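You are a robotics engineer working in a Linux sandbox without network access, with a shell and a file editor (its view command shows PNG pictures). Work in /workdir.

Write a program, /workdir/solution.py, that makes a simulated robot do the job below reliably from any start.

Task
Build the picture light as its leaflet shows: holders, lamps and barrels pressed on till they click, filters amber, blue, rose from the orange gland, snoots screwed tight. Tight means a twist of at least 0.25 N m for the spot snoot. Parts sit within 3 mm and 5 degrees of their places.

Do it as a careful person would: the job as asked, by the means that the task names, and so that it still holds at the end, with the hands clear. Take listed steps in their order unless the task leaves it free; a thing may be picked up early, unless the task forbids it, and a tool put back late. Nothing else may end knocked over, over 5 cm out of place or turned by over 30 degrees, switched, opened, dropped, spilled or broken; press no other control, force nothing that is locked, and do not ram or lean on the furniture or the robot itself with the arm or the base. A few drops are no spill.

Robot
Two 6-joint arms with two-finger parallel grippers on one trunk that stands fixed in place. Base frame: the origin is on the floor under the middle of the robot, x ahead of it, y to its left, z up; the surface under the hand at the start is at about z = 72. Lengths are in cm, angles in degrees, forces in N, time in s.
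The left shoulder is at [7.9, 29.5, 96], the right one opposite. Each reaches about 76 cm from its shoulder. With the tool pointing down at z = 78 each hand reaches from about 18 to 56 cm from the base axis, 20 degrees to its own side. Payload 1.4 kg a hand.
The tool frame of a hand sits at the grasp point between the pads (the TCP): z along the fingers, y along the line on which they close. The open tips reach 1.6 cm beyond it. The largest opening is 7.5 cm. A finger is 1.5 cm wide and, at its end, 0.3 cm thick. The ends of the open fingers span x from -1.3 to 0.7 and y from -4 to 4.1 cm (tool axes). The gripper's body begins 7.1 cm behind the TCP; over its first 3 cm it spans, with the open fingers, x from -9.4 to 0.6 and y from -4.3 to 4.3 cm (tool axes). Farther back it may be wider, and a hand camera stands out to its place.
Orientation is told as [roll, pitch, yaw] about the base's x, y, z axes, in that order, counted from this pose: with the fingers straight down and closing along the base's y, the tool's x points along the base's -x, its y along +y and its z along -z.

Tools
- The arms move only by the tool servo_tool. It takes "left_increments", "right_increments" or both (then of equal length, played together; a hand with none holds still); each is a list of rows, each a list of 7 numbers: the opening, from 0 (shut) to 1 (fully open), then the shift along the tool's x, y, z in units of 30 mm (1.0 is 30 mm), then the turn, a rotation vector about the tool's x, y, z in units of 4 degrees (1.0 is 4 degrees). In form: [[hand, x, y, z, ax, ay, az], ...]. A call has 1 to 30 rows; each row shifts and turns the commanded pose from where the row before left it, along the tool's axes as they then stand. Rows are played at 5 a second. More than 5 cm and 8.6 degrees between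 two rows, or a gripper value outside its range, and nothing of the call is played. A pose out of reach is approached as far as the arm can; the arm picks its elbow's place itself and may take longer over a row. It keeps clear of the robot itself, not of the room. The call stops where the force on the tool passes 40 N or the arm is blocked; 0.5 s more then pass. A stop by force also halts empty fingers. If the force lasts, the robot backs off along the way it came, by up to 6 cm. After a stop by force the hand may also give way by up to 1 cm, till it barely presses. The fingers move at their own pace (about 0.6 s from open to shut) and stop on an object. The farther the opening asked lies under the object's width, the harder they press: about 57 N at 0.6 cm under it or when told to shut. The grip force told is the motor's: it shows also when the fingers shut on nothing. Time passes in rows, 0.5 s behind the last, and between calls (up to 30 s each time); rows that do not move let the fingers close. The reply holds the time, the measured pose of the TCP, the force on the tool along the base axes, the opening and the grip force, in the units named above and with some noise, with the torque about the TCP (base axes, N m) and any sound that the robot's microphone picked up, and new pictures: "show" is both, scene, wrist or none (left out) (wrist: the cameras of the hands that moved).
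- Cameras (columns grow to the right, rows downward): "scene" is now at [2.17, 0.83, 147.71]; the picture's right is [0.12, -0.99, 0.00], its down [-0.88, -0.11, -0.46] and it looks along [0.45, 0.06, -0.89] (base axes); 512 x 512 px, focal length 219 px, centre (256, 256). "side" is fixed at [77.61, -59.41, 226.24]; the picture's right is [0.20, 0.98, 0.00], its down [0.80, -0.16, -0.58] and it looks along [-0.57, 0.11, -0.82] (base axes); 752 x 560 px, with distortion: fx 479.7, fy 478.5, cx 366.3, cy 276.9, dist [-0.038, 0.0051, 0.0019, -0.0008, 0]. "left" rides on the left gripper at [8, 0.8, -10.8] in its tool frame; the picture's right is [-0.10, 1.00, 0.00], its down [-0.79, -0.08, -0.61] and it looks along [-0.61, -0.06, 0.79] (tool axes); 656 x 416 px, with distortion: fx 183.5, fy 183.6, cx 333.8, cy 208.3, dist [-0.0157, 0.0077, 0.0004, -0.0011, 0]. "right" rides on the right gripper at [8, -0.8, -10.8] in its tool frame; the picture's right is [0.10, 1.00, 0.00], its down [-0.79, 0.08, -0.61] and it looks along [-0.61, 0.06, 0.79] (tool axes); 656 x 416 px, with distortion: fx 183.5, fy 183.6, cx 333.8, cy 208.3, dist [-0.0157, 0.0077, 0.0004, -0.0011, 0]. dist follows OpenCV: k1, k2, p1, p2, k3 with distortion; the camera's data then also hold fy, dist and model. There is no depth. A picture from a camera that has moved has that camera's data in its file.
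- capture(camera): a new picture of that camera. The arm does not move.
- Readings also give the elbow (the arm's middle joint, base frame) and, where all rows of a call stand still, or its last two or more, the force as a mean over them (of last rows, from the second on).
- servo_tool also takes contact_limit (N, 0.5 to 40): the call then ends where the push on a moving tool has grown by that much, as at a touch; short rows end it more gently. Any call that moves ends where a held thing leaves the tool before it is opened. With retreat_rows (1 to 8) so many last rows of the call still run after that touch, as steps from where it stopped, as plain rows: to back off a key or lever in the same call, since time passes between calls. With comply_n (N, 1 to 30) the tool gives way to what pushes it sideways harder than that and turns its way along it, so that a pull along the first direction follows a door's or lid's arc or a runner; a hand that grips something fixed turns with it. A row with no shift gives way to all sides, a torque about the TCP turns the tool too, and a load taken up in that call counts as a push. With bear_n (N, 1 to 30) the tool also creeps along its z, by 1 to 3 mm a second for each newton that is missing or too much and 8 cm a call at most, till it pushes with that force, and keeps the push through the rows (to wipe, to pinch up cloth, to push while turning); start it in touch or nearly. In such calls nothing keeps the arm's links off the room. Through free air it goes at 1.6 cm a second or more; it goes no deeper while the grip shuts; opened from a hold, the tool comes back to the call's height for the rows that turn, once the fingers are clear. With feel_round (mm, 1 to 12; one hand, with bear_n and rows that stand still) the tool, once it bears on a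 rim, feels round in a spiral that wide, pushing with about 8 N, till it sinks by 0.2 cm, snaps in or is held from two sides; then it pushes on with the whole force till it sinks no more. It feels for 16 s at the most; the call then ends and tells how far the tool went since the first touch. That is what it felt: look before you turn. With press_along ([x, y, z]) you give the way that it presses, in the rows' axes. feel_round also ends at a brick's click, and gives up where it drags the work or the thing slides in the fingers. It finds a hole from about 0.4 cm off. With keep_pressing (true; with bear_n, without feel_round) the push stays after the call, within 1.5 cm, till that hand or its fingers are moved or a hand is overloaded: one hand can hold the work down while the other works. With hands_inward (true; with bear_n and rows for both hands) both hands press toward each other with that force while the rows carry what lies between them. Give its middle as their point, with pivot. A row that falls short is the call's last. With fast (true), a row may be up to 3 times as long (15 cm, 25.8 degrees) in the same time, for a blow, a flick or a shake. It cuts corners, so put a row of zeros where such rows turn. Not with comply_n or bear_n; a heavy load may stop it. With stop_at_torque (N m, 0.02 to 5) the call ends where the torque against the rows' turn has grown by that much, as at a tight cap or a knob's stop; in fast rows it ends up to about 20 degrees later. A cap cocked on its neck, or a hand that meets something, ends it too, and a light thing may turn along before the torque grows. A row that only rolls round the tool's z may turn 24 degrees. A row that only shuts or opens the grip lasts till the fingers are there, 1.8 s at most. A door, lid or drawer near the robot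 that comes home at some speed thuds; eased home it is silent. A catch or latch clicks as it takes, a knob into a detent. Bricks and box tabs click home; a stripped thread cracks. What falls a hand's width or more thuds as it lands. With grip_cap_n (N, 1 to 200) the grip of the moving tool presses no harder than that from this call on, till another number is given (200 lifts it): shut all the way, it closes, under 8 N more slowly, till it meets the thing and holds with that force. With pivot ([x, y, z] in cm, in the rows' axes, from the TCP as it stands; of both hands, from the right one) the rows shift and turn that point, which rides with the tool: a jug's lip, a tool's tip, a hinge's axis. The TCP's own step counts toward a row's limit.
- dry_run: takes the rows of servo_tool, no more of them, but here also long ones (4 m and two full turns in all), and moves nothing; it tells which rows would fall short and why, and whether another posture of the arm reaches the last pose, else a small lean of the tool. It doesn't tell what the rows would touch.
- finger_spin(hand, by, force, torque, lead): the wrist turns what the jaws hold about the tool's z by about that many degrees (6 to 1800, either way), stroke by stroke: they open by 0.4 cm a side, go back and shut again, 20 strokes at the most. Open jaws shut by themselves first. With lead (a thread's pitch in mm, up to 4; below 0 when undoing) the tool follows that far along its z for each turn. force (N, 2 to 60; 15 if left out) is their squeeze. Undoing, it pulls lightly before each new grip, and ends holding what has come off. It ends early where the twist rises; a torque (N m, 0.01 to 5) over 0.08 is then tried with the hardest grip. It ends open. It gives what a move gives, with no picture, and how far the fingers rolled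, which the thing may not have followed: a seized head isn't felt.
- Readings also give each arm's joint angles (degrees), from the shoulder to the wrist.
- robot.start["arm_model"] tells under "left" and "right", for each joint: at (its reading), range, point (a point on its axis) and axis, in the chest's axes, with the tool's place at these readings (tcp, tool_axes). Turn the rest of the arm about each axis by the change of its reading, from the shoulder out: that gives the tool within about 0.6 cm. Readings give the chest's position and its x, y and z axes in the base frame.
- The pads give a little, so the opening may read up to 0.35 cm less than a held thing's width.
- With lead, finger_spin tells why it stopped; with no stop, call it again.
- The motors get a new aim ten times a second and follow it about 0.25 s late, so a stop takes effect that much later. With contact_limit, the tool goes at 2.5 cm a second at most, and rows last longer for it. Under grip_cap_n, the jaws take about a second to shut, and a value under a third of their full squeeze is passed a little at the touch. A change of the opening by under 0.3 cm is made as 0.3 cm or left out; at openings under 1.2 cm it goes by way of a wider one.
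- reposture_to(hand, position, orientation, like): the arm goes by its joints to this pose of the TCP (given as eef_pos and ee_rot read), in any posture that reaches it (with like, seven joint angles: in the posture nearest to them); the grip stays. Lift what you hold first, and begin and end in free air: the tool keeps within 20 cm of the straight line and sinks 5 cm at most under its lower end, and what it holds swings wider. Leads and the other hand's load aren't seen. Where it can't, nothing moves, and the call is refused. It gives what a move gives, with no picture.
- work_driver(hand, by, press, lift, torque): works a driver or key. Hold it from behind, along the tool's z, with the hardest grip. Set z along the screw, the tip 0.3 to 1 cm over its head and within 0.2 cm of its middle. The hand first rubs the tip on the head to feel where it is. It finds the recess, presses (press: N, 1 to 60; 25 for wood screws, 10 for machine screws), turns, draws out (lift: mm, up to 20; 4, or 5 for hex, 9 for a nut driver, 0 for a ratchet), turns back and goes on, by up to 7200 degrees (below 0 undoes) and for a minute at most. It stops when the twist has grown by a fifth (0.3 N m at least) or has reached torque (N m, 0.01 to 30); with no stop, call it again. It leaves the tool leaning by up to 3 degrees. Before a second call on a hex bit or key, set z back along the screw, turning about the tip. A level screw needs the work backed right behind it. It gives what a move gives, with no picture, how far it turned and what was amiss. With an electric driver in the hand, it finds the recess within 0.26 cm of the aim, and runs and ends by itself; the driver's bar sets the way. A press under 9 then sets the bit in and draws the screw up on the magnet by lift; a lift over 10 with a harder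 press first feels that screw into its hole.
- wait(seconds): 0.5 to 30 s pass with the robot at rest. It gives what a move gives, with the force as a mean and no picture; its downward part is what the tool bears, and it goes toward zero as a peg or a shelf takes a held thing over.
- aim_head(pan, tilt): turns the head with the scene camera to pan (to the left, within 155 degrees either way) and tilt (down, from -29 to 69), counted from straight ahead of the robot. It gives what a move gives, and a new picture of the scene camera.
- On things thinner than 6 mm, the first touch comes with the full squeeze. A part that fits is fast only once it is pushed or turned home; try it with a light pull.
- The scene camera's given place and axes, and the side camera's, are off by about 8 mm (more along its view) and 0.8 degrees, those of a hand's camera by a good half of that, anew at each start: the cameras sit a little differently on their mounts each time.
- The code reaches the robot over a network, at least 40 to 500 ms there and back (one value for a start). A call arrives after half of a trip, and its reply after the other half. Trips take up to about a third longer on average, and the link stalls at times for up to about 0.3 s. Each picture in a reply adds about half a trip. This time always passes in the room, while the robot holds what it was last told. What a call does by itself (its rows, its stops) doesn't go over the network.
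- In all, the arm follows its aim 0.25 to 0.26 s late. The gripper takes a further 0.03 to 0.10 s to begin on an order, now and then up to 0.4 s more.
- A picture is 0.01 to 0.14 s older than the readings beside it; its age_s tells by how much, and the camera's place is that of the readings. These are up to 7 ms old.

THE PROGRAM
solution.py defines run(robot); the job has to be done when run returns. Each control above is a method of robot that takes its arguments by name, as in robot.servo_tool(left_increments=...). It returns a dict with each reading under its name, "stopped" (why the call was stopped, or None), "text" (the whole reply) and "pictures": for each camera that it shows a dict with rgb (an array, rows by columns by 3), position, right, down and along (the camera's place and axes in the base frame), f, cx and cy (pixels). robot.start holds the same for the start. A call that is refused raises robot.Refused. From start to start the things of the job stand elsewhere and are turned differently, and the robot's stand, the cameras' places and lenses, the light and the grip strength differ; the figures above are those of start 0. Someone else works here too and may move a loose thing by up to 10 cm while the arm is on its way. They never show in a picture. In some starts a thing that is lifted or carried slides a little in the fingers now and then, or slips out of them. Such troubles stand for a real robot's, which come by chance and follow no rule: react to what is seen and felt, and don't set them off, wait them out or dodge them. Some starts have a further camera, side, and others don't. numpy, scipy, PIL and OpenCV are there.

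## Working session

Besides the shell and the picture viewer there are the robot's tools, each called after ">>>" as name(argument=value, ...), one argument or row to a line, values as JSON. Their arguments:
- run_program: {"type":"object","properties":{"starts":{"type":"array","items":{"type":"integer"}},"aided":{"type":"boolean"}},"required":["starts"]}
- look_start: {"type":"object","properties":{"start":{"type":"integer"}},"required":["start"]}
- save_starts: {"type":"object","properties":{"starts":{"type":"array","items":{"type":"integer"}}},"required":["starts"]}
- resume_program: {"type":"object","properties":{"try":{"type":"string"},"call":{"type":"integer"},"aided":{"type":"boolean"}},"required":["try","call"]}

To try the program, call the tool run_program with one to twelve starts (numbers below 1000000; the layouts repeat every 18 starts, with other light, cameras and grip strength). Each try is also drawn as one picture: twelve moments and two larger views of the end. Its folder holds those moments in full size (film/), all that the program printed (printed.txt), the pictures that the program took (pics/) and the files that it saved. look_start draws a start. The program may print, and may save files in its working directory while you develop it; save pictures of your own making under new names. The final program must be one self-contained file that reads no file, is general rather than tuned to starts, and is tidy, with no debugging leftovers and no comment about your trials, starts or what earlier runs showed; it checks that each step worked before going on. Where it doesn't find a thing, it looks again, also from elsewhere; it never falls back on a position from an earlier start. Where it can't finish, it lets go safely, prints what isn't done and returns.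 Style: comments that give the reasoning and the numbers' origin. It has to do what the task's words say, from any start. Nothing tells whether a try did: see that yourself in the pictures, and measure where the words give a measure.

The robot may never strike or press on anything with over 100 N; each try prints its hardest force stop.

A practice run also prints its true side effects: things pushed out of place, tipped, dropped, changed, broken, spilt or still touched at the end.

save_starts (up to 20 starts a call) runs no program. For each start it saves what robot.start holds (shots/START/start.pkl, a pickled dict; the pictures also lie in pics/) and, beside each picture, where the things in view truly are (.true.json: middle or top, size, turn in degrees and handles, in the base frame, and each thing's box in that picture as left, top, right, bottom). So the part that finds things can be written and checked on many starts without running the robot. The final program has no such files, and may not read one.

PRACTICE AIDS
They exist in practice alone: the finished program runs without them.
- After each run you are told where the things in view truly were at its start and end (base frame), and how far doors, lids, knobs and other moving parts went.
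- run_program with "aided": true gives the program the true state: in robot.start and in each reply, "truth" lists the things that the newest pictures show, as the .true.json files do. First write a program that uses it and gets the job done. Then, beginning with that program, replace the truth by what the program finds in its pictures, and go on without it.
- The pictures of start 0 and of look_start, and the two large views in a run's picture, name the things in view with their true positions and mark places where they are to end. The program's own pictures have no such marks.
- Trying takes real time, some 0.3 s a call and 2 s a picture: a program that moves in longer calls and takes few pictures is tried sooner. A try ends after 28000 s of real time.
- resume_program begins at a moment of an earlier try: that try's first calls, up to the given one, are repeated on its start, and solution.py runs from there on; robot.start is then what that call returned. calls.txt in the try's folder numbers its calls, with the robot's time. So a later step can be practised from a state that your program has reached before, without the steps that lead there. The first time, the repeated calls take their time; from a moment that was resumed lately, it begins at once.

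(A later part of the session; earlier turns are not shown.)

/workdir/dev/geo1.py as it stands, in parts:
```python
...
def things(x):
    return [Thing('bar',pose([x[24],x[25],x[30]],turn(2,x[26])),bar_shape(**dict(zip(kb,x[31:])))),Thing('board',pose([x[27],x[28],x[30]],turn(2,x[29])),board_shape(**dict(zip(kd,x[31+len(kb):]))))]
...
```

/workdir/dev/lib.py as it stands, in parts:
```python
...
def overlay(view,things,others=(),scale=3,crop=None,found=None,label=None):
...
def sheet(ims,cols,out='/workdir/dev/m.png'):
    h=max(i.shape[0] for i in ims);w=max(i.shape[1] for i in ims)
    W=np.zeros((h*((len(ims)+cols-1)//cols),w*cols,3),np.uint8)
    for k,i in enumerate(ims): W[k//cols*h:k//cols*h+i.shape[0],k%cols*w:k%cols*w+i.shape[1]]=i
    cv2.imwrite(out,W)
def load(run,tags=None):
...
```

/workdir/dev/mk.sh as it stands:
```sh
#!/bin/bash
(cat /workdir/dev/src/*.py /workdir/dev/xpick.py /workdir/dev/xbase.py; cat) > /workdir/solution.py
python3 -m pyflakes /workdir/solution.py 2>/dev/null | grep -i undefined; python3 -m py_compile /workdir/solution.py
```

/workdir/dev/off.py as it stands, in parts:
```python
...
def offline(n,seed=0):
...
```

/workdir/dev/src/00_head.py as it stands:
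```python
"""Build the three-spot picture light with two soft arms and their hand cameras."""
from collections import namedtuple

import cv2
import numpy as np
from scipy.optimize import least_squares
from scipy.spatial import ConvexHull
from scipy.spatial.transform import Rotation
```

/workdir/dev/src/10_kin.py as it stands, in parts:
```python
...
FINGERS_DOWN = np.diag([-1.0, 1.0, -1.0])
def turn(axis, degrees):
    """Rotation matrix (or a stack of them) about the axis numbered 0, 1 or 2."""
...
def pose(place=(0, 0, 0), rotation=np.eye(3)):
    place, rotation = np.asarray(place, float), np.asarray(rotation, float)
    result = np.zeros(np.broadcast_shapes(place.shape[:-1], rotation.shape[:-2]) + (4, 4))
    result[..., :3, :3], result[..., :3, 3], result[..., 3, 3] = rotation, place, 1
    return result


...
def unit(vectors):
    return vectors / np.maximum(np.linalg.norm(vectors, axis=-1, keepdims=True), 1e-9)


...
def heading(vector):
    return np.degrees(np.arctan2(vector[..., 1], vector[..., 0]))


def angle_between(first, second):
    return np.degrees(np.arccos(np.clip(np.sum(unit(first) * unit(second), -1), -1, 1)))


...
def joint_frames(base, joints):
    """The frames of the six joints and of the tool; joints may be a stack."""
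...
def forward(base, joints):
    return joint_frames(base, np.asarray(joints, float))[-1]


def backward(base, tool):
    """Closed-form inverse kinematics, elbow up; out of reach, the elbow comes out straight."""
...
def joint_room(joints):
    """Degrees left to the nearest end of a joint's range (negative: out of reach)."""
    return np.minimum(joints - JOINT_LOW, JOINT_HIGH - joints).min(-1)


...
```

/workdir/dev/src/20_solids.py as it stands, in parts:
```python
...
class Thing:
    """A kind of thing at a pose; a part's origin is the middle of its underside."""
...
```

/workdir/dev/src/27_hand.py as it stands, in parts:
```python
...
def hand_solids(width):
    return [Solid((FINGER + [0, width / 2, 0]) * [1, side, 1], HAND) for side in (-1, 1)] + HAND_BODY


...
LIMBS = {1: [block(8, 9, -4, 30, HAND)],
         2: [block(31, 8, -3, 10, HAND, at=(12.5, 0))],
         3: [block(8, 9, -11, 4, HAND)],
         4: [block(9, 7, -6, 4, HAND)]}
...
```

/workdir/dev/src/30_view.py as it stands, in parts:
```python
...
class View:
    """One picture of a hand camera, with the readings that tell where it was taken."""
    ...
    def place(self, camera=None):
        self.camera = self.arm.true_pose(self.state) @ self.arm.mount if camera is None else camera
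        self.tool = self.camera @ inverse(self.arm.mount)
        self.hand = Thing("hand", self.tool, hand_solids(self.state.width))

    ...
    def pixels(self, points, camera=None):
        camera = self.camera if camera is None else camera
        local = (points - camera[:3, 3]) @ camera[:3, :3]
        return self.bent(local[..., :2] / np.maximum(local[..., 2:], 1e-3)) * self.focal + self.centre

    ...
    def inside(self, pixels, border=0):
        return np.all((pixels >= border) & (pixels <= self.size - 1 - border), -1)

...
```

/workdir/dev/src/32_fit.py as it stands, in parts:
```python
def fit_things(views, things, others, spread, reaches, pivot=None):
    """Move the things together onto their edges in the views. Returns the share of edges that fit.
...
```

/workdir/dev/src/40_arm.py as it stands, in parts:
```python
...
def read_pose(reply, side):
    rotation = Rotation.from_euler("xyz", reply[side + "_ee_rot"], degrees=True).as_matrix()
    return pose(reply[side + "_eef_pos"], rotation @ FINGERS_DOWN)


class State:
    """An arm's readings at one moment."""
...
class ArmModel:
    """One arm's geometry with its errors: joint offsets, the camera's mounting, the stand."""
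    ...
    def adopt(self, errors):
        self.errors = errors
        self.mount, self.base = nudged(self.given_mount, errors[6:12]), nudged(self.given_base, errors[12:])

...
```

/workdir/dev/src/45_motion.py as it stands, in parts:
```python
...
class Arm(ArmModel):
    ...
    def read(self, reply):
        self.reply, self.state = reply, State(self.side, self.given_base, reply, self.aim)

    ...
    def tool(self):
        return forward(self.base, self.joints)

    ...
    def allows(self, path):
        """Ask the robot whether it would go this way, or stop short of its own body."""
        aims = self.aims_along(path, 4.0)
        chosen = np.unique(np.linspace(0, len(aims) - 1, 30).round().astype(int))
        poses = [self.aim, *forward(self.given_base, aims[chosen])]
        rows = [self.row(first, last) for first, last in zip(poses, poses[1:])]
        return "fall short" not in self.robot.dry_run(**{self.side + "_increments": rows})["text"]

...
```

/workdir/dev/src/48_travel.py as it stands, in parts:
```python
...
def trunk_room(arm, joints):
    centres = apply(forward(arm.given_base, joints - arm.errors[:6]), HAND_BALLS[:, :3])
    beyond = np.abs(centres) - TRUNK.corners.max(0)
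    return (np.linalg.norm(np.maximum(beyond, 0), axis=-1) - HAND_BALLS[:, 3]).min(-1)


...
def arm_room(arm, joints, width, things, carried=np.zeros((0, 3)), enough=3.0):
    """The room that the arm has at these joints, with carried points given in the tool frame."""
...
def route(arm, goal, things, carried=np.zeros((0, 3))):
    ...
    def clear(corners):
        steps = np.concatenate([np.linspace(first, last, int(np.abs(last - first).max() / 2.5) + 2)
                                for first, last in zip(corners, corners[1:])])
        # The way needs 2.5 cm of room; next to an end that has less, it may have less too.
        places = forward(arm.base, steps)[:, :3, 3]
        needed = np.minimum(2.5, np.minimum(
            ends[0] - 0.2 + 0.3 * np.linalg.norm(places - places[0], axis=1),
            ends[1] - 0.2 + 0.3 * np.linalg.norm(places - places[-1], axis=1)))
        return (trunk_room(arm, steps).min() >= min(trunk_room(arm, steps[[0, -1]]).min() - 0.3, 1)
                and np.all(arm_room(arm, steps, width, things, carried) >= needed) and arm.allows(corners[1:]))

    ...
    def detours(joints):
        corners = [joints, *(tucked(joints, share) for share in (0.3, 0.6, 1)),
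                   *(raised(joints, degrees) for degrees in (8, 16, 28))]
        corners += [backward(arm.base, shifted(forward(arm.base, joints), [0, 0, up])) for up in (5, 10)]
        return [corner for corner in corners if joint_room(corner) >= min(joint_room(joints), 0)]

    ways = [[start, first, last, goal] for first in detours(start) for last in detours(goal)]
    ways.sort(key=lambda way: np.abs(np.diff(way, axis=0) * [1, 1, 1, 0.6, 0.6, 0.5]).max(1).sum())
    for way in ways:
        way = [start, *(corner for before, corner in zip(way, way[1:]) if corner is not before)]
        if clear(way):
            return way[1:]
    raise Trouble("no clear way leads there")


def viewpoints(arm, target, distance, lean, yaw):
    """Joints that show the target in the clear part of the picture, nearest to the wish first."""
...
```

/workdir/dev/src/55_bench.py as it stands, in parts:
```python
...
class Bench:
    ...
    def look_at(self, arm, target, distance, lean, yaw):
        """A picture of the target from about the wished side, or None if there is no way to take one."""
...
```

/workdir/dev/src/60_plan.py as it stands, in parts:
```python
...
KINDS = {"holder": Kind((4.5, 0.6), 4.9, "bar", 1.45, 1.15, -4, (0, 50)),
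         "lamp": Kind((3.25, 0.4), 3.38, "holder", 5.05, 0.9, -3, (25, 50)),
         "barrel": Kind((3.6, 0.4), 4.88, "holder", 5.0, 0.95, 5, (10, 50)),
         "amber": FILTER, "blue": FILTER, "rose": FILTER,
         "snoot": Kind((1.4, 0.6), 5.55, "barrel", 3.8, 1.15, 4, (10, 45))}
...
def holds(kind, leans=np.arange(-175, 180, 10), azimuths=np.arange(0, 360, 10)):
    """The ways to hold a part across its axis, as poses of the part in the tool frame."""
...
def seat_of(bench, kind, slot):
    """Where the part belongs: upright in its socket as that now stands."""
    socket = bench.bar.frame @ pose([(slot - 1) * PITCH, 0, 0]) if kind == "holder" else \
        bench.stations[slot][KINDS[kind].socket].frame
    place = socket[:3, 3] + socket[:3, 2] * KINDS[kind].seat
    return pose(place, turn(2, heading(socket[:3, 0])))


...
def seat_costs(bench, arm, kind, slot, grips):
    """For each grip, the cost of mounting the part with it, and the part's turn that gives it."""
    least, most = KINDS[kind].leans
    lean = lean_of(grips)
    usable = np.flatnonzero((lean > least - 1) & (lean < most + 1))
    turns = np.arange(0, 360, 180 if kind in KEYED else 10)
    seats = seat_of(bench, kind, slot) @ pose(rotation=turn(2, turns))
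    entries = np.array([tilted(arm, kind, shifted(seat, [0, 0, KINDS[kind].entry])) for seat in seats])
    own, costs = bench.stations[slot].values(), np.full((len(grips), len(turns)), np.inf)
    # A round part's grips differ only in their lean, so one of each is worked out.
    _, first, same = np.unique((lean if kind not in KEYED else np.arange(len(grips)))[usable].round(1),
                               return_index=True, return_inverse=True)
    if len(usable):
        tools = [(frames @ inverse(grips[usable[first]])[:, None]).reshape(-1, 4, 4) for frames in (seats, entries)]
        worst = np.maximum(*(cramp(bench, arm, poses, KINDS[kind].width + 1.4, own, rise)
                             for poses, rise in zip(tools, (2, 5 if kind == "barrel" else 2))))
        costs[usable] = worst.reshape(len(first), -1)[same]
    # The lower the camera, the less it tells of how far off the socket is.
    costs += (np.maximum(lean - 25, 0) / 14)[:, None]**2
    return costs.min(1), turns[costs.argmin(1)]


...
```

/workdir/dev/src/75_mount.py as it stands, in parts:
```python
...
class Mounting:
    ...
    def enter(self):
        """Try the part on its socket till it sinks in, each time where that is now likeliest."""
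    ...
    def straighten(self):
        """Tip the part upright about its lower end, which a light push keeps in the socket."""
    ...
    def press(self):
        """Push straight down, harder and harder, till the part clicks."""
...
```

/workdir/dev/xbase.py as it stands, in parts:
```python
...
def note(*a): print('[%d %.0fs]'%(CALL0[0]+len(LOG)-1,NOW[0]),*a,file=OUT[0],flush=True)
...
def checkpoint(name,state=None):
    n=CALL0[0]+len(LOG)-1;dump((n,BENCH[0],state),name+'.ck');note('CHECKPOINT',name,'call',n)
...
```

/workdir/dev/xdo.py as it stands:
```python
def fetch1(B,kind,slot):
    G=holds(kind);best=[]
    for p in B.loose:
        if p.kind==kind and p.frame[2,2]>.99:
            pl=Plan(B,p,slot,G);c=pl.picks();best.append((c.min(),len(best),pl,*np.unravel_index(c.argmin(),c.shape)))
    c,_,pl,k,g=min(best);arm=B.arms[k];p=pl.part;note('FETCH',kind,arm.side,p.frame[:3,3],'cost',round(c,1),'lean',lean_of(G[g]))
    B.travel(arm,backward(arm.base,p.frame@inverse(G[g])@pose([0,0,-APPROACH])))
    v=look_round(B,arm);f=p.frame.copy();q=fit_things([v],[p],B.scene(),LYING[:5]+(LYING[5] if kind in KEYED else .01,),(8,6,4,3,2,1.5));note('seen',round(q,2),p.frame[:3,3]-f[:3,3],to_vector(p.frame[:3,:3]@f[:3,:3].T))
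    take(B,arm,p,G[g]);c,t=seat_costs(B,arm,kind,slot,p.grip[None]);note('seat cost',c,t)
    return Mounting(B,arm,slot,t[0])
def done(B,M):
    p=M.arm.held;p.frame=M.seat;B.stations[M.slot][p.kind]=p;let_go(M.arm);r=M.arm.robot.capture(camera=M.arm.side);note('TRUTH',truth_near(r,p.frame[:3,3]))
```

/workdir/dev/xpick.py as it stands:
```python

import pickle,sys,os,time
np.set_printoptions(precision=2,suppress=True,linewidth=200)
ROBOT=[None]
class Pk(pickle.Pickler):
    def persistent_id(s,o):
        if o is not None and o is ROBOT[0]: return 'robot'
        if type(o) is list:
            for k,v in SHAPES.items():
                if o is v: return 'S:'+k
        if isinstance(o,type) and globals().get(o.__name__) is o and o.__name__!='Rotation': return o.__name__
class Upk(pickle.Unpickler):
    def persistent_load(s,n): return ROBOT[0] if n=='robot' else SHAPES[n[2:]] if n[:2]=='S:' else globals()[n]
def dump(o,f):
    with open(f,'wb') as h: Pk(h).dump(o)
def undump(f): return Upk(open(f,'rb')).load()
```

```bash
cd /workdir; cut -c1-220 $(ls -d runs/*|tail -1)/out.txt | tail -120
```

```text
[74 84s] [ -0.19  -0.17   0.28  -0.71   0.02   0.03  -0.3   -0.45   0.13   0.08   0.24   0.05  -0.02   0.11  -0.4    0.12  -0.66  -0.    -0.96   0.03  -0.08   0.33   2.43  -3.42  -0.29   0.16   0.17  -0.33
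  -0.15   0.05   0.02  -0.1   -0.49   0.06  -0.74  -0.    35.12   5.1  -88.96  33.04   5.08 -88.94]
[74 84s] CHECKPOINT cal call 74
[74 84s] FETCH holder right [45.81 -9.39 73.23] cost 0.1 lean 5.0
[79 92s] seen 0.97 [-0.08 -0.18 -0.04] [ 0.01 -0.1  -0.32]
[80 97s] reach [-0.06 -0.16 -0.  ]
[81 99s] width 4.9
[83 101s] held holder 0.81 1 lean 4.6
[83 101s] seat cost [0.08] [0]
[86 104s] held holder 0.82 1 lean 4.5
[86 104s] bar 0.99
[89 107s] held holder 0.81 1 lean 4.8
[89 107s] bar 0.98
[93 114s] peck 0 aim [0. 0.] landing [-0.14  0.01] depth -1.0 Fz 6.02
[98 123s] peck 1 aim [0.6 0.2] landing [0.54 0.26] depth -2.2 Fz 6.24
[104 134s] peck 2 aim [-0.8 -0.6] landing [-0.3  0.5] depth -1.1 Fz 5.66
[107 139s] peck 3 aim [-1.  -0.8] landing [-1.58 -0.46] depth -1.1 Fz 5.53
[109 141s] held holder 0.74 1 lean 4.9
[109 141s] bar 0.99
[111 144s] peck 4 aim [-0.2 -1. ] landing [-0.33 -0.78] depth 3.4 Fz 3.18
[112 147s] straight [ 0.1   0.01 -0.  ] [-0.    0.01  0.51] [-3.86 -2.93  5.18]
[113 148s] press 14 [-0.03 -0.05  0.36] [ 0.48  0.28 10.82] False
[114 150s]   | servo_tool heard: snap
[114 150s] press 22 [-0.13 -0.04 -0.12] [ 0.29  1.14 17.68] True
[115 152s] unloaded [-0.   -0.02 -0.04] [0.12 0.88 1.45]
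[118 156s] TRUTH iling bar[34.9, 5.8, 74.5] y-89 t0 mp holder[35.2, -6.1, 77.6] y-88 t0
[118 156s] CHECKPOINT holder call 118
[118 156s] FETCH lamp left [47.29 29.81 73.05] cost 0.7 lean 25.000000000000004
[123 164s] seen 0.89 [ 0.36 -0.13  0.  ] [ 0.02  0.06 -0.45]
[124 168s] reach [-0.06  0.14  0.01]
[125 170s] width 3.38
[127 172s] held lamp 0.57 1 lean 23.5
[127 172s] seat cost [inf] [0]
Traceback (most recent call last):
  File "solution.py", line 1513, in run
    main(robot,B,state)
    ~~~~^^^^^^^^^^^^^^^
  File "solution.py", line 1546, in main
    M=fetch1(B,kind,2);M.enter();M.straighten()
                       ~~~~~~~^^
  File "solution.py", line 1371, in enter
    self.bench.travel(self.arm, self.joints_for(shifted(self.entry, (max(proud, 0) + 3) * Z)))
    ~~~~~~~~~~~~~~~~~^^^^^^^^^^^^^^^^^^^^^^^^^^^^^^^^^^^^^^^^^^^^^^^^^^^^^^^^^^^^^^^^^^^^^^^^^
  File "solution.py", line 981, in travel
    arm.follow(route(arm, joints, self.obstacles(arm, *but), carried), 4.0 if arm.held is None else 3.0, rest)
               ~~~~~^^^^^^^^^^^^^^^^^^^^^^^^^^^^^^^^^^^^^^^^^^^^^^^^^
  File "solution.py", line 799, in route
    raise Trouble("no clear way leads there")
<run_path>.Trouble: no clear way leads there
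[188 172s] real 276 cpu 17
```

```bash
cd /workdir/dev; python3 - <<'E'
s=open('src/60_plan.py').read()
s=s.replace("""    usable = np.flatnonzero((lean > least - 1) & (lean < most + 1))
""","""    excess = np.abs(lean - np.clip(lean, least, most))
    usable = np.flatnonzero(excess < 9)
""")
s=s.replace("""    costs += (np.maximum(lean - 25, 0) / 14)[:, None]**2
""","""    costs += ((np.maximum(lean - 25, 0) / 14)**2 + (excess / 4)**2)[:, None]
""")
open('src/60_plan.py','w').write(s)
s=open('src/48_travel.py').read()
s=s.replace("np.all(arm_room(arm, steps, width, things, carried) >= needed) and arm.allows(corners[1:]))","np.all(arm_room(arm, steps, width, things, carried) >= needed))")
s=s.replace("""    for way in ways:
        way = [start, *(corner for before, corner in zip(way, way[1:]) if corner is not before)]
        if clear(way):
            return way[1:]
""","""    ways = ([start, *(corner for before, corner in zip(way, way[1:]) if corner is not before)] for way in ways)
    for way in islice(filter(clear, ways), 12):
        if arm.allows(way[1:]):
            return way[1:]
""")
open('src/48_travel.py','w').write(s)
s=open('src/00_head.py').read()
s=s.replace("from collections import namedtuple\n","from collections import namedtuple\nfrom itertools import islice, permutations\n").replace("from scipy.optimize import least_squares\n","")
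open('src/00_head.py','w').write(s)
E
(cat xdo.py; cat <<'E'
RESUME='025_start0/holder'
def main(robot,B,S):
    for kind in ('lamp','barrel'):
        M=fetch1(B,kind,2);M.enter();M.straighten()
        if not M.press(): return
        done(B,M);checkpoint(kind)
    M=fetch1(B,'rose',2);M.enter();M.straighten();done(B,M);checkpoint('rose')
    M=fetch1(B,'snoot',2);M.enter();M.straighten();checkpoint('snoot',M)
E
) | ./mk.sh
```

```text
(no output)
```

>>> resume_program(
  try="025_start0",
  call=118,
  aided=true,
)

```text
start 0: the program ran to its end; ended at 443 s after 172 calls; force stops 0; side effects: light lamp0 is still touched; picture: runs/026_start0/film.png
truly, at the start (base frame, cm): ceiling bar middle [34.9, 5.8, 74.5], turned -89.0 degrees; amber filter middle [19.8, 2.1, 73.9], turned -14.0 degrees; blue filter middle [21.2, -6.7, 73.9], turned 89.0 degrees; rose filter middle [45.9, 1.7, 73.9], turned -91.0 degrees; lamp holder middle [22.2, -23.4, 76.2], turned -104.0 degrees; spot lamp middle [47.1, 29.6, 75.0], turned 62.0 degrees; spot barrel middle [18.5, -14.5, 75.7], turned 82.0 degrees; spot snoot middle [19.5, 43.2, 75.0], turned 11.0 degrees; lamp holder middle [45.6, -9.6, 76.2], turned -64.0 degrees; spot lamp middle [25.7, 22.6, 75.0], turned 7.0 degrees; spot barrel middle [35.8, -20.1, 75.7], turned 172.0 degrees; spot snoot middle [46.1, 18.2, 75.0], turned 43.0 degrees; lamp holder middle [40.8, -38.0, 73.9], turned 178.0 degrees; spot lamp middle [21.7, 16.5, 75.0], turned 169.0 degrees; spot barrel middle [46.1, -23.7, 75.7], turned -113.0 degrees; spot snoot middle [36.0, 36.7, 75.0], turned 105.0 degrees
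truly, at the end (base frame, cm): ceiling bar middle [34.9, 5.8, 74.5], turned -89.0 degrees; amber filter middle [19.8, 2.1, 73.9], turned -14.0 degrees; blue filter middle [21.2, -6.7, 73.9], turned 89.0 degrees; rose filter middle [45.9, 1.7, 73.9], turned -91.0 degrees; lamp holder middle [22.2, -23.4, 76.2], turned -104.0 degrees; spot lamp middle [35.6, -6.2, 82.6], turned 94.0 degrees; spot barrel middle [18.5, -14.5, 75.7], turned 82.0 degrees; spot snoot middle [19.5, 43.2, 75.0], turned 11.0 degrees; lamp holder middle [35.2, -6.1, 77.6], turned -88.0 degrees; spot lamp middle [25.7, 22.6, 75.0], turned 7.0 degrees; spot barrel middle [35.8, -20.1, 75.7], turned 172.0 degrees; spot snoot middle [46.1, 18.2, 75.0], turned 43.0 degrees; lamp holder middle [40.8, -38.0, 73.9], turned 178.0 degrees; spot lamp middle [21.7, 16.5, 75.0], turned 169.0 degrees; spot barrel middle [46.1, -23.7, 75.7], turned -113.0 degrees; spot snoot middle [36.0, 36.7, 75.0], turned 105.0 degrees
```

```bash
cd /workdir; cut -c1-220 $(ls -d runs/*|tail -1)/out.txt | tail -150
```

```text
[118 0s] FETCH lamp left [47.29 29.81 73.05] cost 0.7 lean 25.000000000000004
[123 164s] seen 0.88 [ 0.37 -0.13 -0.  ] [0.01 0.05 1.25]
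[124 168s] reach [-0.04  0.16 -0.  ]
[125 170s] width 3.36
[127 172s] held lamp 0.82 14 lean 24.6
[127 172s] seat cost [0.45] [180]
[130 177s] held lamp 0.9 1 lean 24.6
[130 177s] stack 0.95 [-0.12 -0.48  0.27] [ 0.05 -0.05 -0.01]
[130 177s] bar 0.97
[135 184s] held lamp 0.85 1 lean 24.2
[135 184s] stack 0.99 [-0.03 -0.43  0.54] [ 0.05 -0.04 -0.  ]
[135 184s] bar 0.99
[140 193s] peck 0 aim [0. 0.] landing [-0.72  2.92] depth 0.4 Fz 3.61
[146 203s] peck 1 aim [0. 0.] landing [-0.53  1.92] depth 0.5 Fz 3.88
[149 208s] peck 2 aim [0. 0.] landing [-0.02 -0.68] depth 0.5 Fz 3.73
[152 214s] peck 3 aim [0.2 0.2] landing [0.18 0.3 ] depth 0.4 Fz 3.29
[154 216s] held lamp 0.9 1 lean 24.4
[154 216s] stack 0.98 [-0.2  -0.23  0.27] [ 0.04 -0.04  0.  ]
[154 216s] bar 0.99
[159 224s] peck 4 aim [-1.  0.] landing [-0.87 -0.88] depth 0.1 Fz 3.86
[165 234s] peck 5 aim [1.2 0.2] landing [1.4  2.17] depth -2.5 Fz 4.33
[169 242s] peck 6 aim [1.2 0. ] landing [ 1.58 -0.15] depth 0.1 Fz 3.7
[172 247s] peck 7 aim [-1.   0.2] landing [-0.64  0.58] depth 0.4 Fz 4.21
[174 249s] held lamp 0.87 1 lean 24.4
[174 249s] stack 0.99 [-0.19 -0.3   0.19] [ 0.04 -0.03  0.01]
[174 249s] bar 1.0
[178 256s] peck 8 aim [-1.6  0. ] landing [-1.88 -0.14] depth -0.6 Fz 4.5
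[184 266s] peck 9 aim [1.  0.4] landing [1.05 1.01] depth -3.2 Fz 3.96
[188 273s] peck 10 aim [ 0.8 -0.6] landing [ 0.89 -0.35] depth -3.5 Fz 5.16
[194 284s] peck 11 aim [-1.2  0.2] landing [-1.4  0.9] depth -0.6 Fz 4.61
[196 286s] held lamp 0.86 1 lean 24.8
[196 286s] stack 0.95 [-0.31 -0.35  0.13] [ 0.04 -0.04  0.01]
[196 286s] bar 0.98
[198 289s] peck 12 aim [2.4 0.4] landing [2.34 0.56] depth -3.1 Fz 4.57
[203 298s] peck 13 aim [-0.8 -0.4] landing [-0.59 -0.07] depth -0.1 Fz 3.29
[209 308s] peck 14 aim [ 0.8 -1.4] landing [ 0.46 -1.98] depth -2.6 Fz 3.98
[214 317s] peck 15 aim [-2. -1.] landing [-1.62 -0.48] depth -0.2 Fz 4.32
[216 318s] held lamp 0.91 1 lean 24.8
[216 318s] stack 0.96 [-0.11 -0.29  0.36] [ 0.02 -0.03 -0.  ]
[216 318s] bar 0.98
[220 326s] peck 16 aim [ 1.8 -1. ] landing [ 1.76 -0.87] depth -3.5 Fz 4.38
[226 336s] peck 17 aim [-3.  -0.2] landing [ 0.01 -1.4 ] depth -3.8 Fz 4.61
[232 346s] peck 18 aim [-3.  -0.2] landing [-3.41 -0.56] depth -0.7 Fz 3.76
[238 357s] peck 19 aim [0.4 0.8] landing [-0.96  1.98] depth -3.5 Fz 4.59
[240 358s] held lamp 0.85 1 lean 24.9
[240 358s] stack 0.94 [-0.23 -0.52  0.22] [ 0.05 -0.03  0.01]
[240 358s] bar 0.97
[245 367s] peck 20 aim [0.6 0.8] landing [1.39 0.55] depth -0.1 Fz 3.97
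[250 376s] peck 21 aim [-1.8 -1.6] landing [-1.79 -1.22] depth 0.7 Fz 3.59
[254 383s] peck 22 aim [-2.6  0.8] landing [-2.84  0.92] depth 2.6 Fz 1.9
[258 390s] peck 23 aim [ 3.2 -0.2] landing [ 2.72 -0.61] depth -2.9 Fz 4.23
[260 392s] held lamp 0.81 1 lean 24.5
[260 392s] stack 0.94 [-0.18 -0.56  0.24] [ 0.04 -0.03  0.01]
[260 392s] bar 1.0
[263 397s] peck 24 aim [0.2 1. ] landing [0.38 1.16] depth -0.3 Fz 3.94
[266 403s] peck 25 aim [3.2 1. ] landing [3.57 0.74] depth -2.9 Fz 4.67
[272 413s] peck 26 aim [-1.2 -2.2] landing [-1.34 -2.22] depth 0.2 Fz 3.98
[278 423s] peck 27 aim [ 1.6 -1.6] landing [ 2.8  -2.44] depth -3.0 Fz 4.25
[280 425s] held lamp 0.97 1 lean 27.9
[280 425s] stack 0.94 [-0.26 -0.42  0.2 ] [ 0.05 -0.03  0.  ]
[280 425s] bar 1.0
[283 430s] peck 28 aim [2.6 1.6] landing [2.25 2.06] depth -2.6 Fz 4.25
[289 441s] peck 29 aim [ 1.2 -1.4] landing [ 0.79 -1.68] depth -2.7 Fz 4.13
Traceback (most recent call last):
  File "solution.py", line 1514, in run
    main(robot,B,state)
    ~~~~^^^^^^^^^^^^^^^
  File "solution.py", line 1547, in main
    M=fetch1(B,kind,2);M.enter();M.straighten()
                       ~~~~~~~^^
  File "solution.py", line 1397, in enter
    raise Trouble(f"the {self.kind} does not find its socket")
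<run_path>.Trouble: the lamp does not find its socket
[290 443s] real 503 cpu 4
```

```bash
cd /workdir; cat > dev/t23.py <<'E'
exec(open('/workdir/dev/lib.py').read())
run,side,lo,hi=sys.argv[1],sys.argv[2],int(sys.argv[3]),int(sys.argv[4])
log=pickle.load(open(f'/workdir/runs/{run}/log.pkl','rb'));base=pose([5.9,29.5*(1 if side=='left' else -1),96])
n,B,_=undump('/workdir/runs/025_start0/cal.ck');base=B.arms[side=='right'].given_base;last=None
for i,e in list(enumerate(log))[lo:hi]:
    if e['fn']!='servo_tool':continue
    q=backward(base,read_pose(e['rep'],side));aim=backward(base,e['aim'][side])
    if last is not None: print(i,len(e['kw'][side+'_increments']),'moved',q-last,'lag',aim-q)
    last=q
E
python3 dev/t23.py 026_start0 left 12 50
```

```text
14 5 moved [-0.05 -0.16  0.14 -0.28  0.43 -0.  ] lag [ 0.05  0.16 -0.14  0.71 -0.72  0.  ]
15 5 moved [-0.05  0.07 -0.13  0.2  -0.5   0.03] lag [ 0.05 -0.07  0.13 -0.2  -0.55 -0.03]
16 5 moved [-0.08 -0.01  0.01 -0.03  0.33  0.05] lag [ 0.08  0.01 -0.01  0.53 -0.72 -0.05]
18 5 moved [0.04 0.02 0.04 0.2  0.16 0.69] lag [-0.04 -0.02 -0.04  0.37 -0.43 -0.29]
19 5 moved [-0.11 -0.09  0.03 -0.6   0.05  0.1 ] lag [ 0.11  0.09 -0.03  0.82 -0.05 -0.1 ]
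20 5 moved [ 0.06  0.04 -0.07 -0.    0.32  0.01] lag [-0.06 -0.04  0.07  0.91 -0.46 -0.01]
21 5 moved [ 0.01  0.03  0.01  0.81  0.05 -0.02] lag [-0.01 -0.03 -0.01  0.25 -0.8   0.02]
22 6 moved [-0.05  0.74 -0.03  0.12  0.04 -0.07] lag [ 0.05  1.99  0.03 -0.12 -0.04  0.07]
23 6 moved [-0.01 -0.96  0.03 -0.03  0.01  0.07] lag [ 0.01 -1.41 -0.03  0.03 -0.01 -0.07]
24 5 moved [ 0.    0.05  0.03 -0.28  0.02  0.  ] lag [-0.   -0.05 -0.03  0.32 -0.02 -0.  ]
25 5 moved [-0.03 -0.01 -0.01 -0.76 -0.02 -0.03] lag [0.03 0.01 0.01 1.01 0.02 0.03]
26 5 moved [ 0.05  0.05 -0.07  0.65 -0.05  0.03] lag [-0.05 -0.05  0.07  0.56  0.05 -0.03]
27 5 moved [-0.01 -0.01  0.04  0.12  0.07 -0.02] lag [ 0.01  0.01 -0.04  0.44 -0.07  0.02]
28 6 moved [-0.07  0.94 -0.05  0.   -0.04 -0.02] lag [ 0.07  1.95  0.05 -0.    0.04  0.02]
29 6 moved [ 0.07 -0.97  0.1  -0.08  0.02  0.09] lag [-0.07 -1.41 -0.1   0.08 -0.02 -0.09]
30 5 moved [-0.05  0.03  0.01 -0.63 -0.33 -0.9 ] lag [ 0.05 -0.03 -0.01  0.67 -0.61 -0.54]
31 6 moved [ 0.05  0.95 -0.1   0.14 -0.1  -0.09] lag [-0.05  1.94  0.1  -0.14  0.1   0.09]
32 6 moved [ 0.09 -0.97  0.12 -0.14 -0.02 -0.03] lag [-0.09 -1.39 -0.12  0.14  0.02  0.03]
33 5 moved [ 0.01  0.17 -0.18  0.7   0.24  2.24] lag [-0.01 -0.17  0.18  0.4  -0.56 -0.34]
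34 6 moved [-0.04  0.81 -0.    0.06  0.15  0.11] lag [ 0.04  1.98  0.   -0.06 -0.15 -0.11]
35 6 moved [ 0.01 -0.81 -0.04  0.03 -0.12  0.03] lag [-0.01 -1.55  0.04 -0.03  0.12 -0.03]
37 5 moved [-0.03  0.09 -0.03  0.21 -0.17 -1.02] lag [ 0.03 -0.09  0.03  0.18 -0.56 -0.71]
38 5 moved [-0.01 -0.03  0.05 -0.61 -0.04 -0.05] lag [ 0.01  0.03 -0.05  0.79  0.04  0.05]
39 5 moved [-0.06  0.02 -0.02  0.48  0.44 -0.04] lag [ 0.06 -0.02  0.02  0.39 -0.83  0.04]
40 5 moved [ 0.04 -0.07  0.12 -0.46 -0.41 -0.  ] lag [-0.04  0.07 -0.12  0.79 -0.44  0.  ]
41 6 moved [-0.04  0.82 -0.11  0.15  0.05  0.02] lag [ 0.04  1.98  0.11 -0.15 -0.05 -0.02]
42 6 moved [ 0.03 -1.    0.08 -0.06  0.02  0.03] lag [-0.03 -1.33 -0.08  0.06 -0.02 -0.03]
43 5 moved [-0.    0.07 -0.08 -0.53  0.67 -1.51] lag [ 0.   -0.07  0.08  0.66 -0.76 -0.41]
44 5 moved [-0.01 -0.07  0.19  0.34 -0.23 -0.05] lag [ 0.01  0.07 -0.19  0.47 -0.64  0.05]
45 5 moved [-0.08  0.07 -0.15 -0.49  0.07  0.1 ] lag [ 0.08 -0.07  0.15  0.69 -0.07 -0.1 ]
46 5 moved [-0.04 -0.01 -0.    0.56  0.6   0.06] lag [ 0.04  0.01  0.    0.35 -0.95 -0.06]
47 6 moved [ 0.1   0.58  0.11 -0.07 -0.17 -0.1 ] lag [-0.1   2.45 -0.11  0.07  0.17  0.1 ]
48 6 moved [ 0.   -0.23 -0.04  0.06  0.02  0.  ] lag [-0.   -1.76  0.04 -0.06 -0.02 -0.  ]
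49 5 moved [ 0.04 -0.04 -0.04 -0.    0.15  4.65] lag [-0.04  0.04  0.04  1.   -0.67 -0.37]
```

```bash
cd /workdir; cat >> dev/lib.py <<'E'
def captures(run,start=None):
    """views of an experiment, each with .things and .held as the program had them before the picture"""
    run='/workdir/runs/'+run;log=pickle.load(open(run+'/log.pkl','rb'));st=pickle.load(open('/workdir/runs/'+start+'/log.pkl','rb'))[0]['rep'] if start else log[0]['rep'];V=[];last=None
    for i,e in enumerate(log):
        if 'left_eef_pos' in e['rep']: last=e
        if 'state' in e:
            side=e['kw']['camera'];S=e['state'];a=ArmModel(side,st);a.adopt(S['errors'][side]);a.base=S['base'][side]
            v=View(a,e['rep']['pictures'][side],State(side,a.given_base,last['rep'],last['aim'].get(side)));v.i=i;v.entry=e;v.things=[Thing(k,f) for k,f in S['things']];v.held=a.held=None
            if side in S['held']: k,g=S['held'][side];v.held=a.held=Thing(k,v.tool@g);v.held.grip=g
            v.built=v.things[2:2+S['nbuilt']];V.append(v)
    return V
def around(v,p,r=45): c=v.pixels(np.array([p]))[0];return (c[0]-r,c[1]-r,c[0]+r,c[1]+r)
E
python3 - <<'E'
exec(open('/workdir/dev/lib.py').read())
V=captures('026_start0','025_start0');ims=[]
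for v in V[1:4]:
    ims.append(overlay(v,[],scale=5,crop=around(v,v.held.middle,38)))
for v in V[1:4]:
    f=v.held.frame.copy();q=[fit_things([v],[v.held],v.things,(1,1,1,2,2,4),(4,3,2,1.5,1.5),v.held.frame@pose(3.25*Z)) for k in range(3)];print(q,v.held.frame[:3,3]-f[:3,3],unit(f[:3,3]-v.eye),np.linalg.norm(f[:3,3]-v.eye))
    ims.append(overlay(v,[v.held],v.things,scale=5,crop=around(v,v.held.middle,38)))
sheet(ims,3)
E
```

```text
[np.float64(0.8045977011494253), np.float64(0.8791208791208791), np.float64(0.8777777777777778)] [-0.47  0.14  0.51] [ 0.73 -0.24 -0.65] 15.390614251333602
[np.float64(0.925531914893617), np.float64(0.8953488372093024), np.float64(0.8953488372093024)] [-0.29 -0.05  0.21] [ 0.77  0.09 -0.63] 15.175725811833692
[np.float64(0.8586956521739131), np.float64(0.8809523809523809), np.float64(0.8555555555555555)] [-0.03 -0.    0.06] [ 0.78  0.08 -0.62] 14.978709076088846
```

View /workdir/dev/m.png

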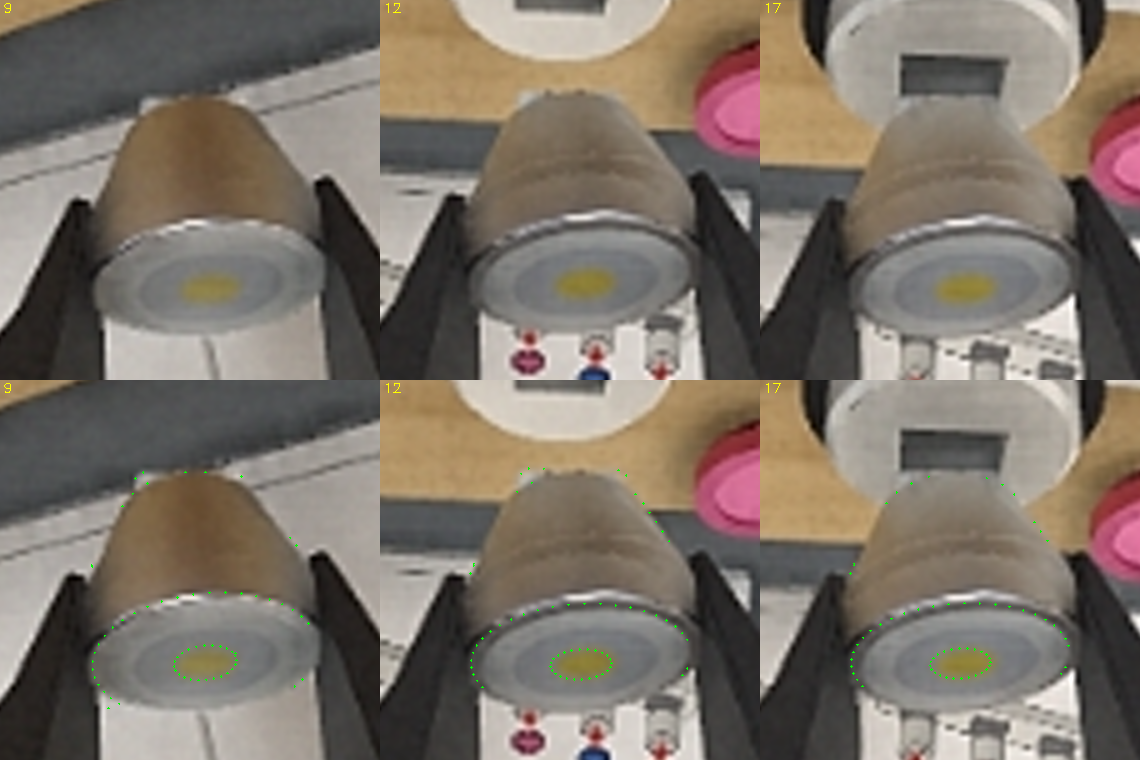

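```bash
cd /workdir; python3 - <<'E'
exec(open('/workdir/dev/off.py').read())
log,arms,V=load('runs/012_start0');n,B,_=undump('runs/025_start0/cal.ck')
for s,a in zip(('left','right'),B.arms): arms[s].adopt(a.errors)
ims=[];c=[]
for v in V:
    v.place()
    for p in B.loose:
        if p.kind=='lamp':
            at=p.frame[:3,3]+[0,0,1];d=np.linalg.norm(v.eye-at);ang=angle_between(v.eye-at,Z)
            if v.inside(v.pixels(at[None]),20)[0] and d<26 and ang>58: c.append((d,ang,v,at))
c.sort(key=lambda x:-x[1])
for d,ang,v,at in c[:8]: ims.append(overlay(v,[],scale=6,crop=around(v,at,24),label='%d d%.0f a%.0f'%(v.i,d,ang)))
print(len(c));sheet(ims,4)
E
```

```text
1
```

```bash
cd /workdir; cat dev/xdo.py > /tmp/a.py; (cat dev/xdo.py; cat <<'E'
RESUME='025_start0/holder'
def main(robot,B,S):
    for p in B.loose:
        if p.kind=='lamp':
            for yaw in (-60,-20,20,60):
                v=B.look_at(B.arms[0],p.frame[:3,3]+[0,0,1],16,50,yaw)
                if v: note(p.frame[:3,3],np.linalg.norm(v.eye-p.frame[:3,3]),angle_between(v.eye-p.frame[:3,3]-Z,Z),heading(p.frame[:3,3]-v.eye),heading(p.frame[:3,0]))
E
) | dev/mk.sh
```

```text
(no output)
```

>>> resume_program(
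  try="025_start0",
  call=118,
  aided=true,
)

```text
start 0: the program ran to its end; ended at 207 s after 39 calls; force stops 0; side effects: none; picture: runs/027_start0/film.png
truly, at the start (base frame, cm): ceiling bar middle [34.9, 5.8, 74.5], turned -89.0 degrees; amber filter middle [19.8, 2.1, 73.9], turned -14.0 degrees; blue filter middle [21.2, -6.7, 73.9], turned 89.0 degrees; rose filter middle [45.9, 1.7, 73.9], turned -91.0 degrees; lamp holder middle [22.2, -23.4, 76.2], turned -104.0 degrees; spot lamp middle [47.1, 29.6, 75.0], turned 62.0 degrees; spot barrel middle [18.5, -14.5, 75.7], turned 82.0 degrees; spot snoot middle [19.5, 43.2, 75.0], turned 11.0 degrees; lamp holder middle [45.6, -9.6, 76.2], turned -64.0 degrees; spot lamp middle [25.7, 22.6, 75.0], turned 7.0 degrees; spot barrel middle [35.8, -20.1, 75.7], turned 172.0 degrees; spot snoot middle [46.1, 18.2, 75.0], turned 43.0 degrees; lamp holder middle [40.8, -38.0, 73.9], turned 178.0 degrees; spot lamp middle [21.7, 16.5, 75.0], turned 169.0 degrees; spot barrel middle [46.1, -23.7, 75.7], turned -113.0 degrees; spot snoot middle [36.0, 36.7, 75.0], turned 105.0 degrees
truly, at the end (base frame, cm): ceiling bar middle [34.9, 5.8, 74.5], turned -89.0 degrees; amber filter middle [19.8, 2.1, 73.9], turned -14.0 degrees; blue filter middle [21.2, -6.7, 73.9], turned 89.0 degrees; rose filter middle [45.9, 1.7, 73.9], turned -91.0 degrees; lamp holder middle [22.2, -23.4, 76.2], turned -104.0 degrees; spot lamp middle [47.1, 29.6, 75.0], turned 62.0 degrees; spot barrel middle [18.5, -14.5, 75.7], turned 82.0 degrees; spot snoot middle [19.5, 43.2, 75.0], turned 11.0 degrees; lamp holder middle [35.2, -6.1, 77.6], turned -88.0 degrees; spot lamp middle [25.7, 22.6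, 75.0], turned 7.0 degrees; spot barrel middle [35.8, -20.1, 75.7], turned 172.0 degrees; spot snoot middle [46.1, 18.2, 75.0], turned 43.0 degrees; lamp holder middle [40.8, -38.0, 73.9], turned 178.0 degrees; spot lamp middle [21.7, 16.5, 75.0], turned 169.0 degrees; spot barrel middle [46.1, -23.7, 75.7], turned -113.0 degrees; spot snoot middle [36.0, 36.7, 75.0], turned 105.0 degrees
```

```bash
cd /workdir; cut -c1-220 $(ls -d runs/*|tail -1)/out.txt | tail -20; python3 - <<'E'
exec(open('/workdir/dev/lib.py').read())
V=captures('027_start0','025_start0');ims=[]
for v in V:
    L=[t for t in v.things if t.kind=='lamp'];p=min(L,key=lambda t:angle_between(t.middle-v.eye,v.tool[:3,:3]@turn(1,-16)@Z));at=p.frame[:3,3]+[0,0,1.3]
    ims.append(overlay(v,[],scale=5,crop=around(v,at,28),label='%d d%.0f a%.0f'%(v.i,np.linalg.norm(v.eye-at),angle_between(v.eye-at,Z))))
sheet(ims,4)
E
```

```text
[123 164s] [47.29 29.81 73.05] 20.236017677681286 66.13637118619384 -57.74137042921442 62.036181570102976
[126 168s] [47.29 29.81 73.05] 20.508909343835235 65.73633486269318 -18.525045375778802 62.036181570102976
[129 170s] [47.29 29.81 73.05] 20.177219237761076 65.50472486893413 21.516445783896124 62.036181570102976
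[132 173s] [47.29 29.81 73.05] 20.213945638947482 65.14836169840633 61.443273439167044 62.036181570102976
[135 179s] [25.89 22.79 73.05] 20.442088044874165 54.83307764874421 -77.64350206182435 7.0361815701029755
[138 181s] [25.89 22.79 73.05] 20.2776900596361 55.65180392489895 -78.13811825262825 7.0361815701029755
[142 189s] [25.89 22.79 73.05] 20.383795537906664 45.703661759009876 61.16491517398644 7.0361815701029755
[145 191s] [25.89 22.79 73.05] 20.858550667129453 44.621581562295866 62.46437522275567 7.0361815701029755
[148 198s] [21.9  16.69 73.05] 16.658240159504437 6.592815085404365 -35.967184357062465 169.036181570103
[151 201s] [21.9  16.69 73.05] 20.64649475902373 6.276436211004711 -5.79203879679121 169.036181570103
[154 204s] [21.9  16.69 73.05] 20.746790295196885 6.002367734565002 32.630155947574295 169.036181570103
[157 207s] [21.9  16.69 73.05] 20.756450427909577 15.166894480195973 65.4171860469107 169.036181570103
[157 207s] real 50 cpu 2
```

View /workdir/dev/m.png

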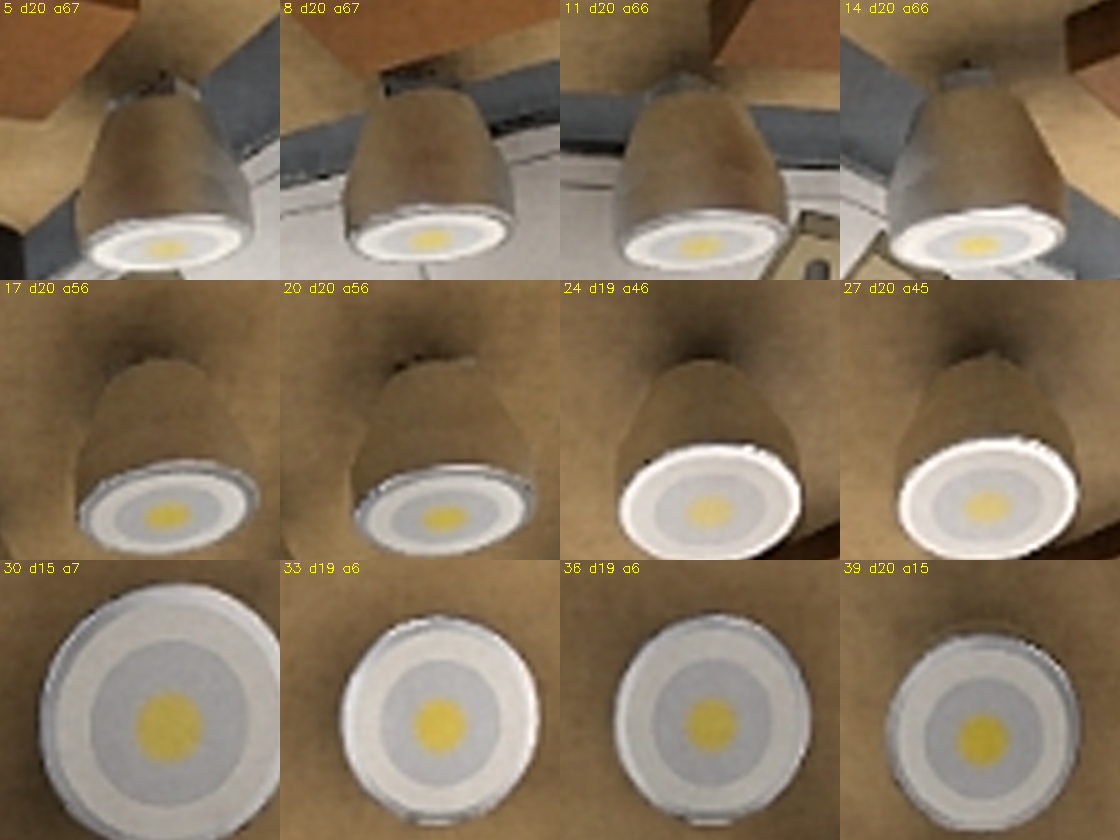

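```bash
cd /workdir; cat > dev/t24.py <<'E'
exec(open('/workdir/dev/off.py').read())
KINDS['lamp']=KINDS['lamp']._replace(leans=(-20,55))
for n in (0,13,10,4,1,2,7,6,9):
    B=offline(n);B.loose=[p for p in B.loose if p.kind!='holder']
    for s in range(3): B.stations[s]['holder']=Thing('holder',seat_of(B,'holder',s))
    txt='L%d x%.0f y%.0f'%(n,*B.bar.frame[:2,3])
    for s in range(3):
        txt+=' | s%d'%s
        for k in (0,1):
            txt+=' '+'LR'[k]+':'
            for lean in (5,25,35,45):
                G=holds('lamp',[lean],np.arange(0,180,5));c,_=seat_costs(B,B.arms[k],'lamp',s,G);txt+='%3d,'%(100*np.mean(c<7))
    print(txt)
E
python3 dev/t24.py
```

```text
L0 x35 y5 | s0 L:100,100,100, 69, R:  0, 63, 75, 61, | s1 L:100,100,100, 77, R:100,100,100, 80, | s2 L:100,100,100, 83, R:100,100,100, 80,
L13 x38 y-4 | s0 L:100,100,100, 94, R:  0, 91, 91, 88, | s1 L:100,100, 97, 91, R:100,100,100, 97, | s2 L:  0, 50, 69, 75, R:100,100,100, 94,
L10 x40 y7 | s0 L:100,100,100, 91, R:  0,  0, 47, 63, | s1 L:100,100,100, 97, R:  0, 88, 88, 88, | s2 L:100, 97, 97, 91, R:100,100,100, 97,
L4 x45 y5 | s0 L:100,100,100, 97, R:  0,  0, 30, 55, | s1 L:100,100,100, 94, R:  0, 72, 80, 83, | s2 L:  0, 72, 77, 83, R:100,100, 97, 94,
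L1 x46 y8 | s0 L:100,100,100, 97, R:  0,  0,  0, 38, | s1 L:100,100,100, 94, R:  0, 47, 69, 75, | s2 L:  0, 75, 83, 83, R:  0, 91, 91, 88,
L2 x49 y-3 | s0 L: 25, 97, 91, 91, R:  0,  0, 52, 66, | s1 L:  0, 63, 75, 80, R:  0, 86, 86, 86, | s2 L:  0,  0, 22, 52, R:100,100,100, 94,
L7 x51 y5 | s0 L:100,100, 94, 94, R:  0,  0,  0, 30, | s1 L:  0, 80, 86, 86, R:  0, 22, 61, 72, | s2 L:  0,  0, 55, 66, R:  0, 83, 88, 88,
L6 x52 y-1 | s0 L:  0, 88, 88, 88, R:  0,  0, 19, 50, | s1 L:  0, 47, 69, 75, R:  0, 55, 72, 77, | s2 L:  0,  0,  0, 44, R:  0, 91, 88, 88,
L9 x55 y1 | s0 L:  0, 77, 83, 83, R:  0,  0,  0, 27, | s1 L:  0, 30, 63, 72, R:  0,  0, 58, 69, | s2 L:  0,  0,  0, 44, R:  0, 77, 83, 86,
```

```bash
cd /workdir; cat > dev/t25.py <<'E'
exec(open('/workdir/dev/off.py').read())
B=offline(0);L,R=B.arms;out=[]
G=holds('lamp',[20],[0])[0]
for x in (28,33,38):
  for y in (0,5,10):
    for z in (96,101,106):
      for yaw in (-50,-65,-80,-95):
        for lean in (110,125,140):
          T=pose([x,y,z],turn(2,yaw)@turn(1,-lean)@FINGERS_DOWN);q=backward(L.base,T)
          if joint_room(q)<10 or trunk_room(L,q)<3: continue
          part=T@G;plug=part[:3,3]+.4*part[:3,2]
          Q=viewpoints(R,plug,17,40,90);C=forward(R.base,Q)@R.given_mount
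          ang=angle_between(C[:,:3,3]-plug,-part[:3,2]);d=np.linalg.norm(C[:,:3,3]-plug,axis=1);ok=(d<18)&(joint_room(Q)>10)&(trunk_room(R,Q)>3)
          if not ok.any(): continue
          k=np.flatnonzero(ok)[ang[ok].argmin()];fr=joint_frames(L.base,q)
          things=[Thing('hand',fr[6],hand_solids(3.4)),*(Thing('arm',fr[j],s) for j,s in LIMBS.items()),Thing('lamp',part)]
          room=arm_room(R,Q[k][None],7.5,things,enough=8)[0];TR=forward(R.base,Q[k])
          out.append((ang[k]-min(room,4)*5-min(joint_room(q),joint_room(Q[k]),20),x,y,z,yaw,lean,round(ang[k]),round(room,1),q.round(),Q[k].round(),TR[:3,3].round(1)))
out.sort(key=lambda o:o[0])
for o in out[:8]: print(*o[1:])
E
python3 dev/t25.py
```

```text
(no output)
```

```bash
cd /workdir; sed -i 's/if joint_room(q)<10 or trunk_room(L,q)<3: continue/if joint_room(q)<5 or trunk_room(L,q)<2: continue/; s/(joint_room(Q)>10)/(joint_room(Q)>4)/; s/for x in (28,33,38)/for x in (33,38,43,48)/; s/for y in (0,5,10)/for y in (-10,-5,0,5,10)/; s/for z in (96,101,106)/for z in (96,101,106,112)/; s/for lean in (110,125,140)/for lean in (80,95,110,125,140)/' dev/t25.py; python3 dev/t25.py
```

```text
38 0 106 -80 95 31 4.0 [-24.   4. 134. -57. -55.   8.] [20. 10. 76. 65. 55. 54.] [ 37.7  -6.3 111.2]
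33 -10 101 -95 95 29 3.9 [-39.  21. 127. -67. -56.   8.] [  4. -14. 109.  62.  57.  63.] [ 31.3 -16.2 106.2]
33 0 101 -80 95 29 3.9 [-29.   4. 149. -71. -51.   7.] [21.  5. 91. 65. 58. 68.] [ 33.3  -6.4 106.2]
33 -5 101 -80 95 31 4.0 [-37.   9. 143. -69. -43.   5.] [ 13.  -4. 101.  62.  58.  64.] [ 32.7 -11.3 106.2]
38 -5 101 -80 95 31 4.0 [-32.  17. 133. -67. -48.   6.] [11.  7. 89. 65. 58. 68.] [ 37.7 -11.3 106.2]
43 0 101 -80 95 31 4.0 [-21.  21. 128. -68. -58.   9.] [17. 19. 76. 59. 56. 58.] [ 42.7  -6.3 106.2]
38 0 101 -80 95 29 3.9 [-25.  13. 139. -70. -55.   8.] [18. 18. 76. 73. 59. 73.] [ 38.3  -6.4 106.2]
43 -5 101 -80 95 31 4.0 [-28.  24. 122. -64. -51.   7.] [10. 19. 74. 71. 59. 71.] [ 42.7 -11.3 106.2]
```

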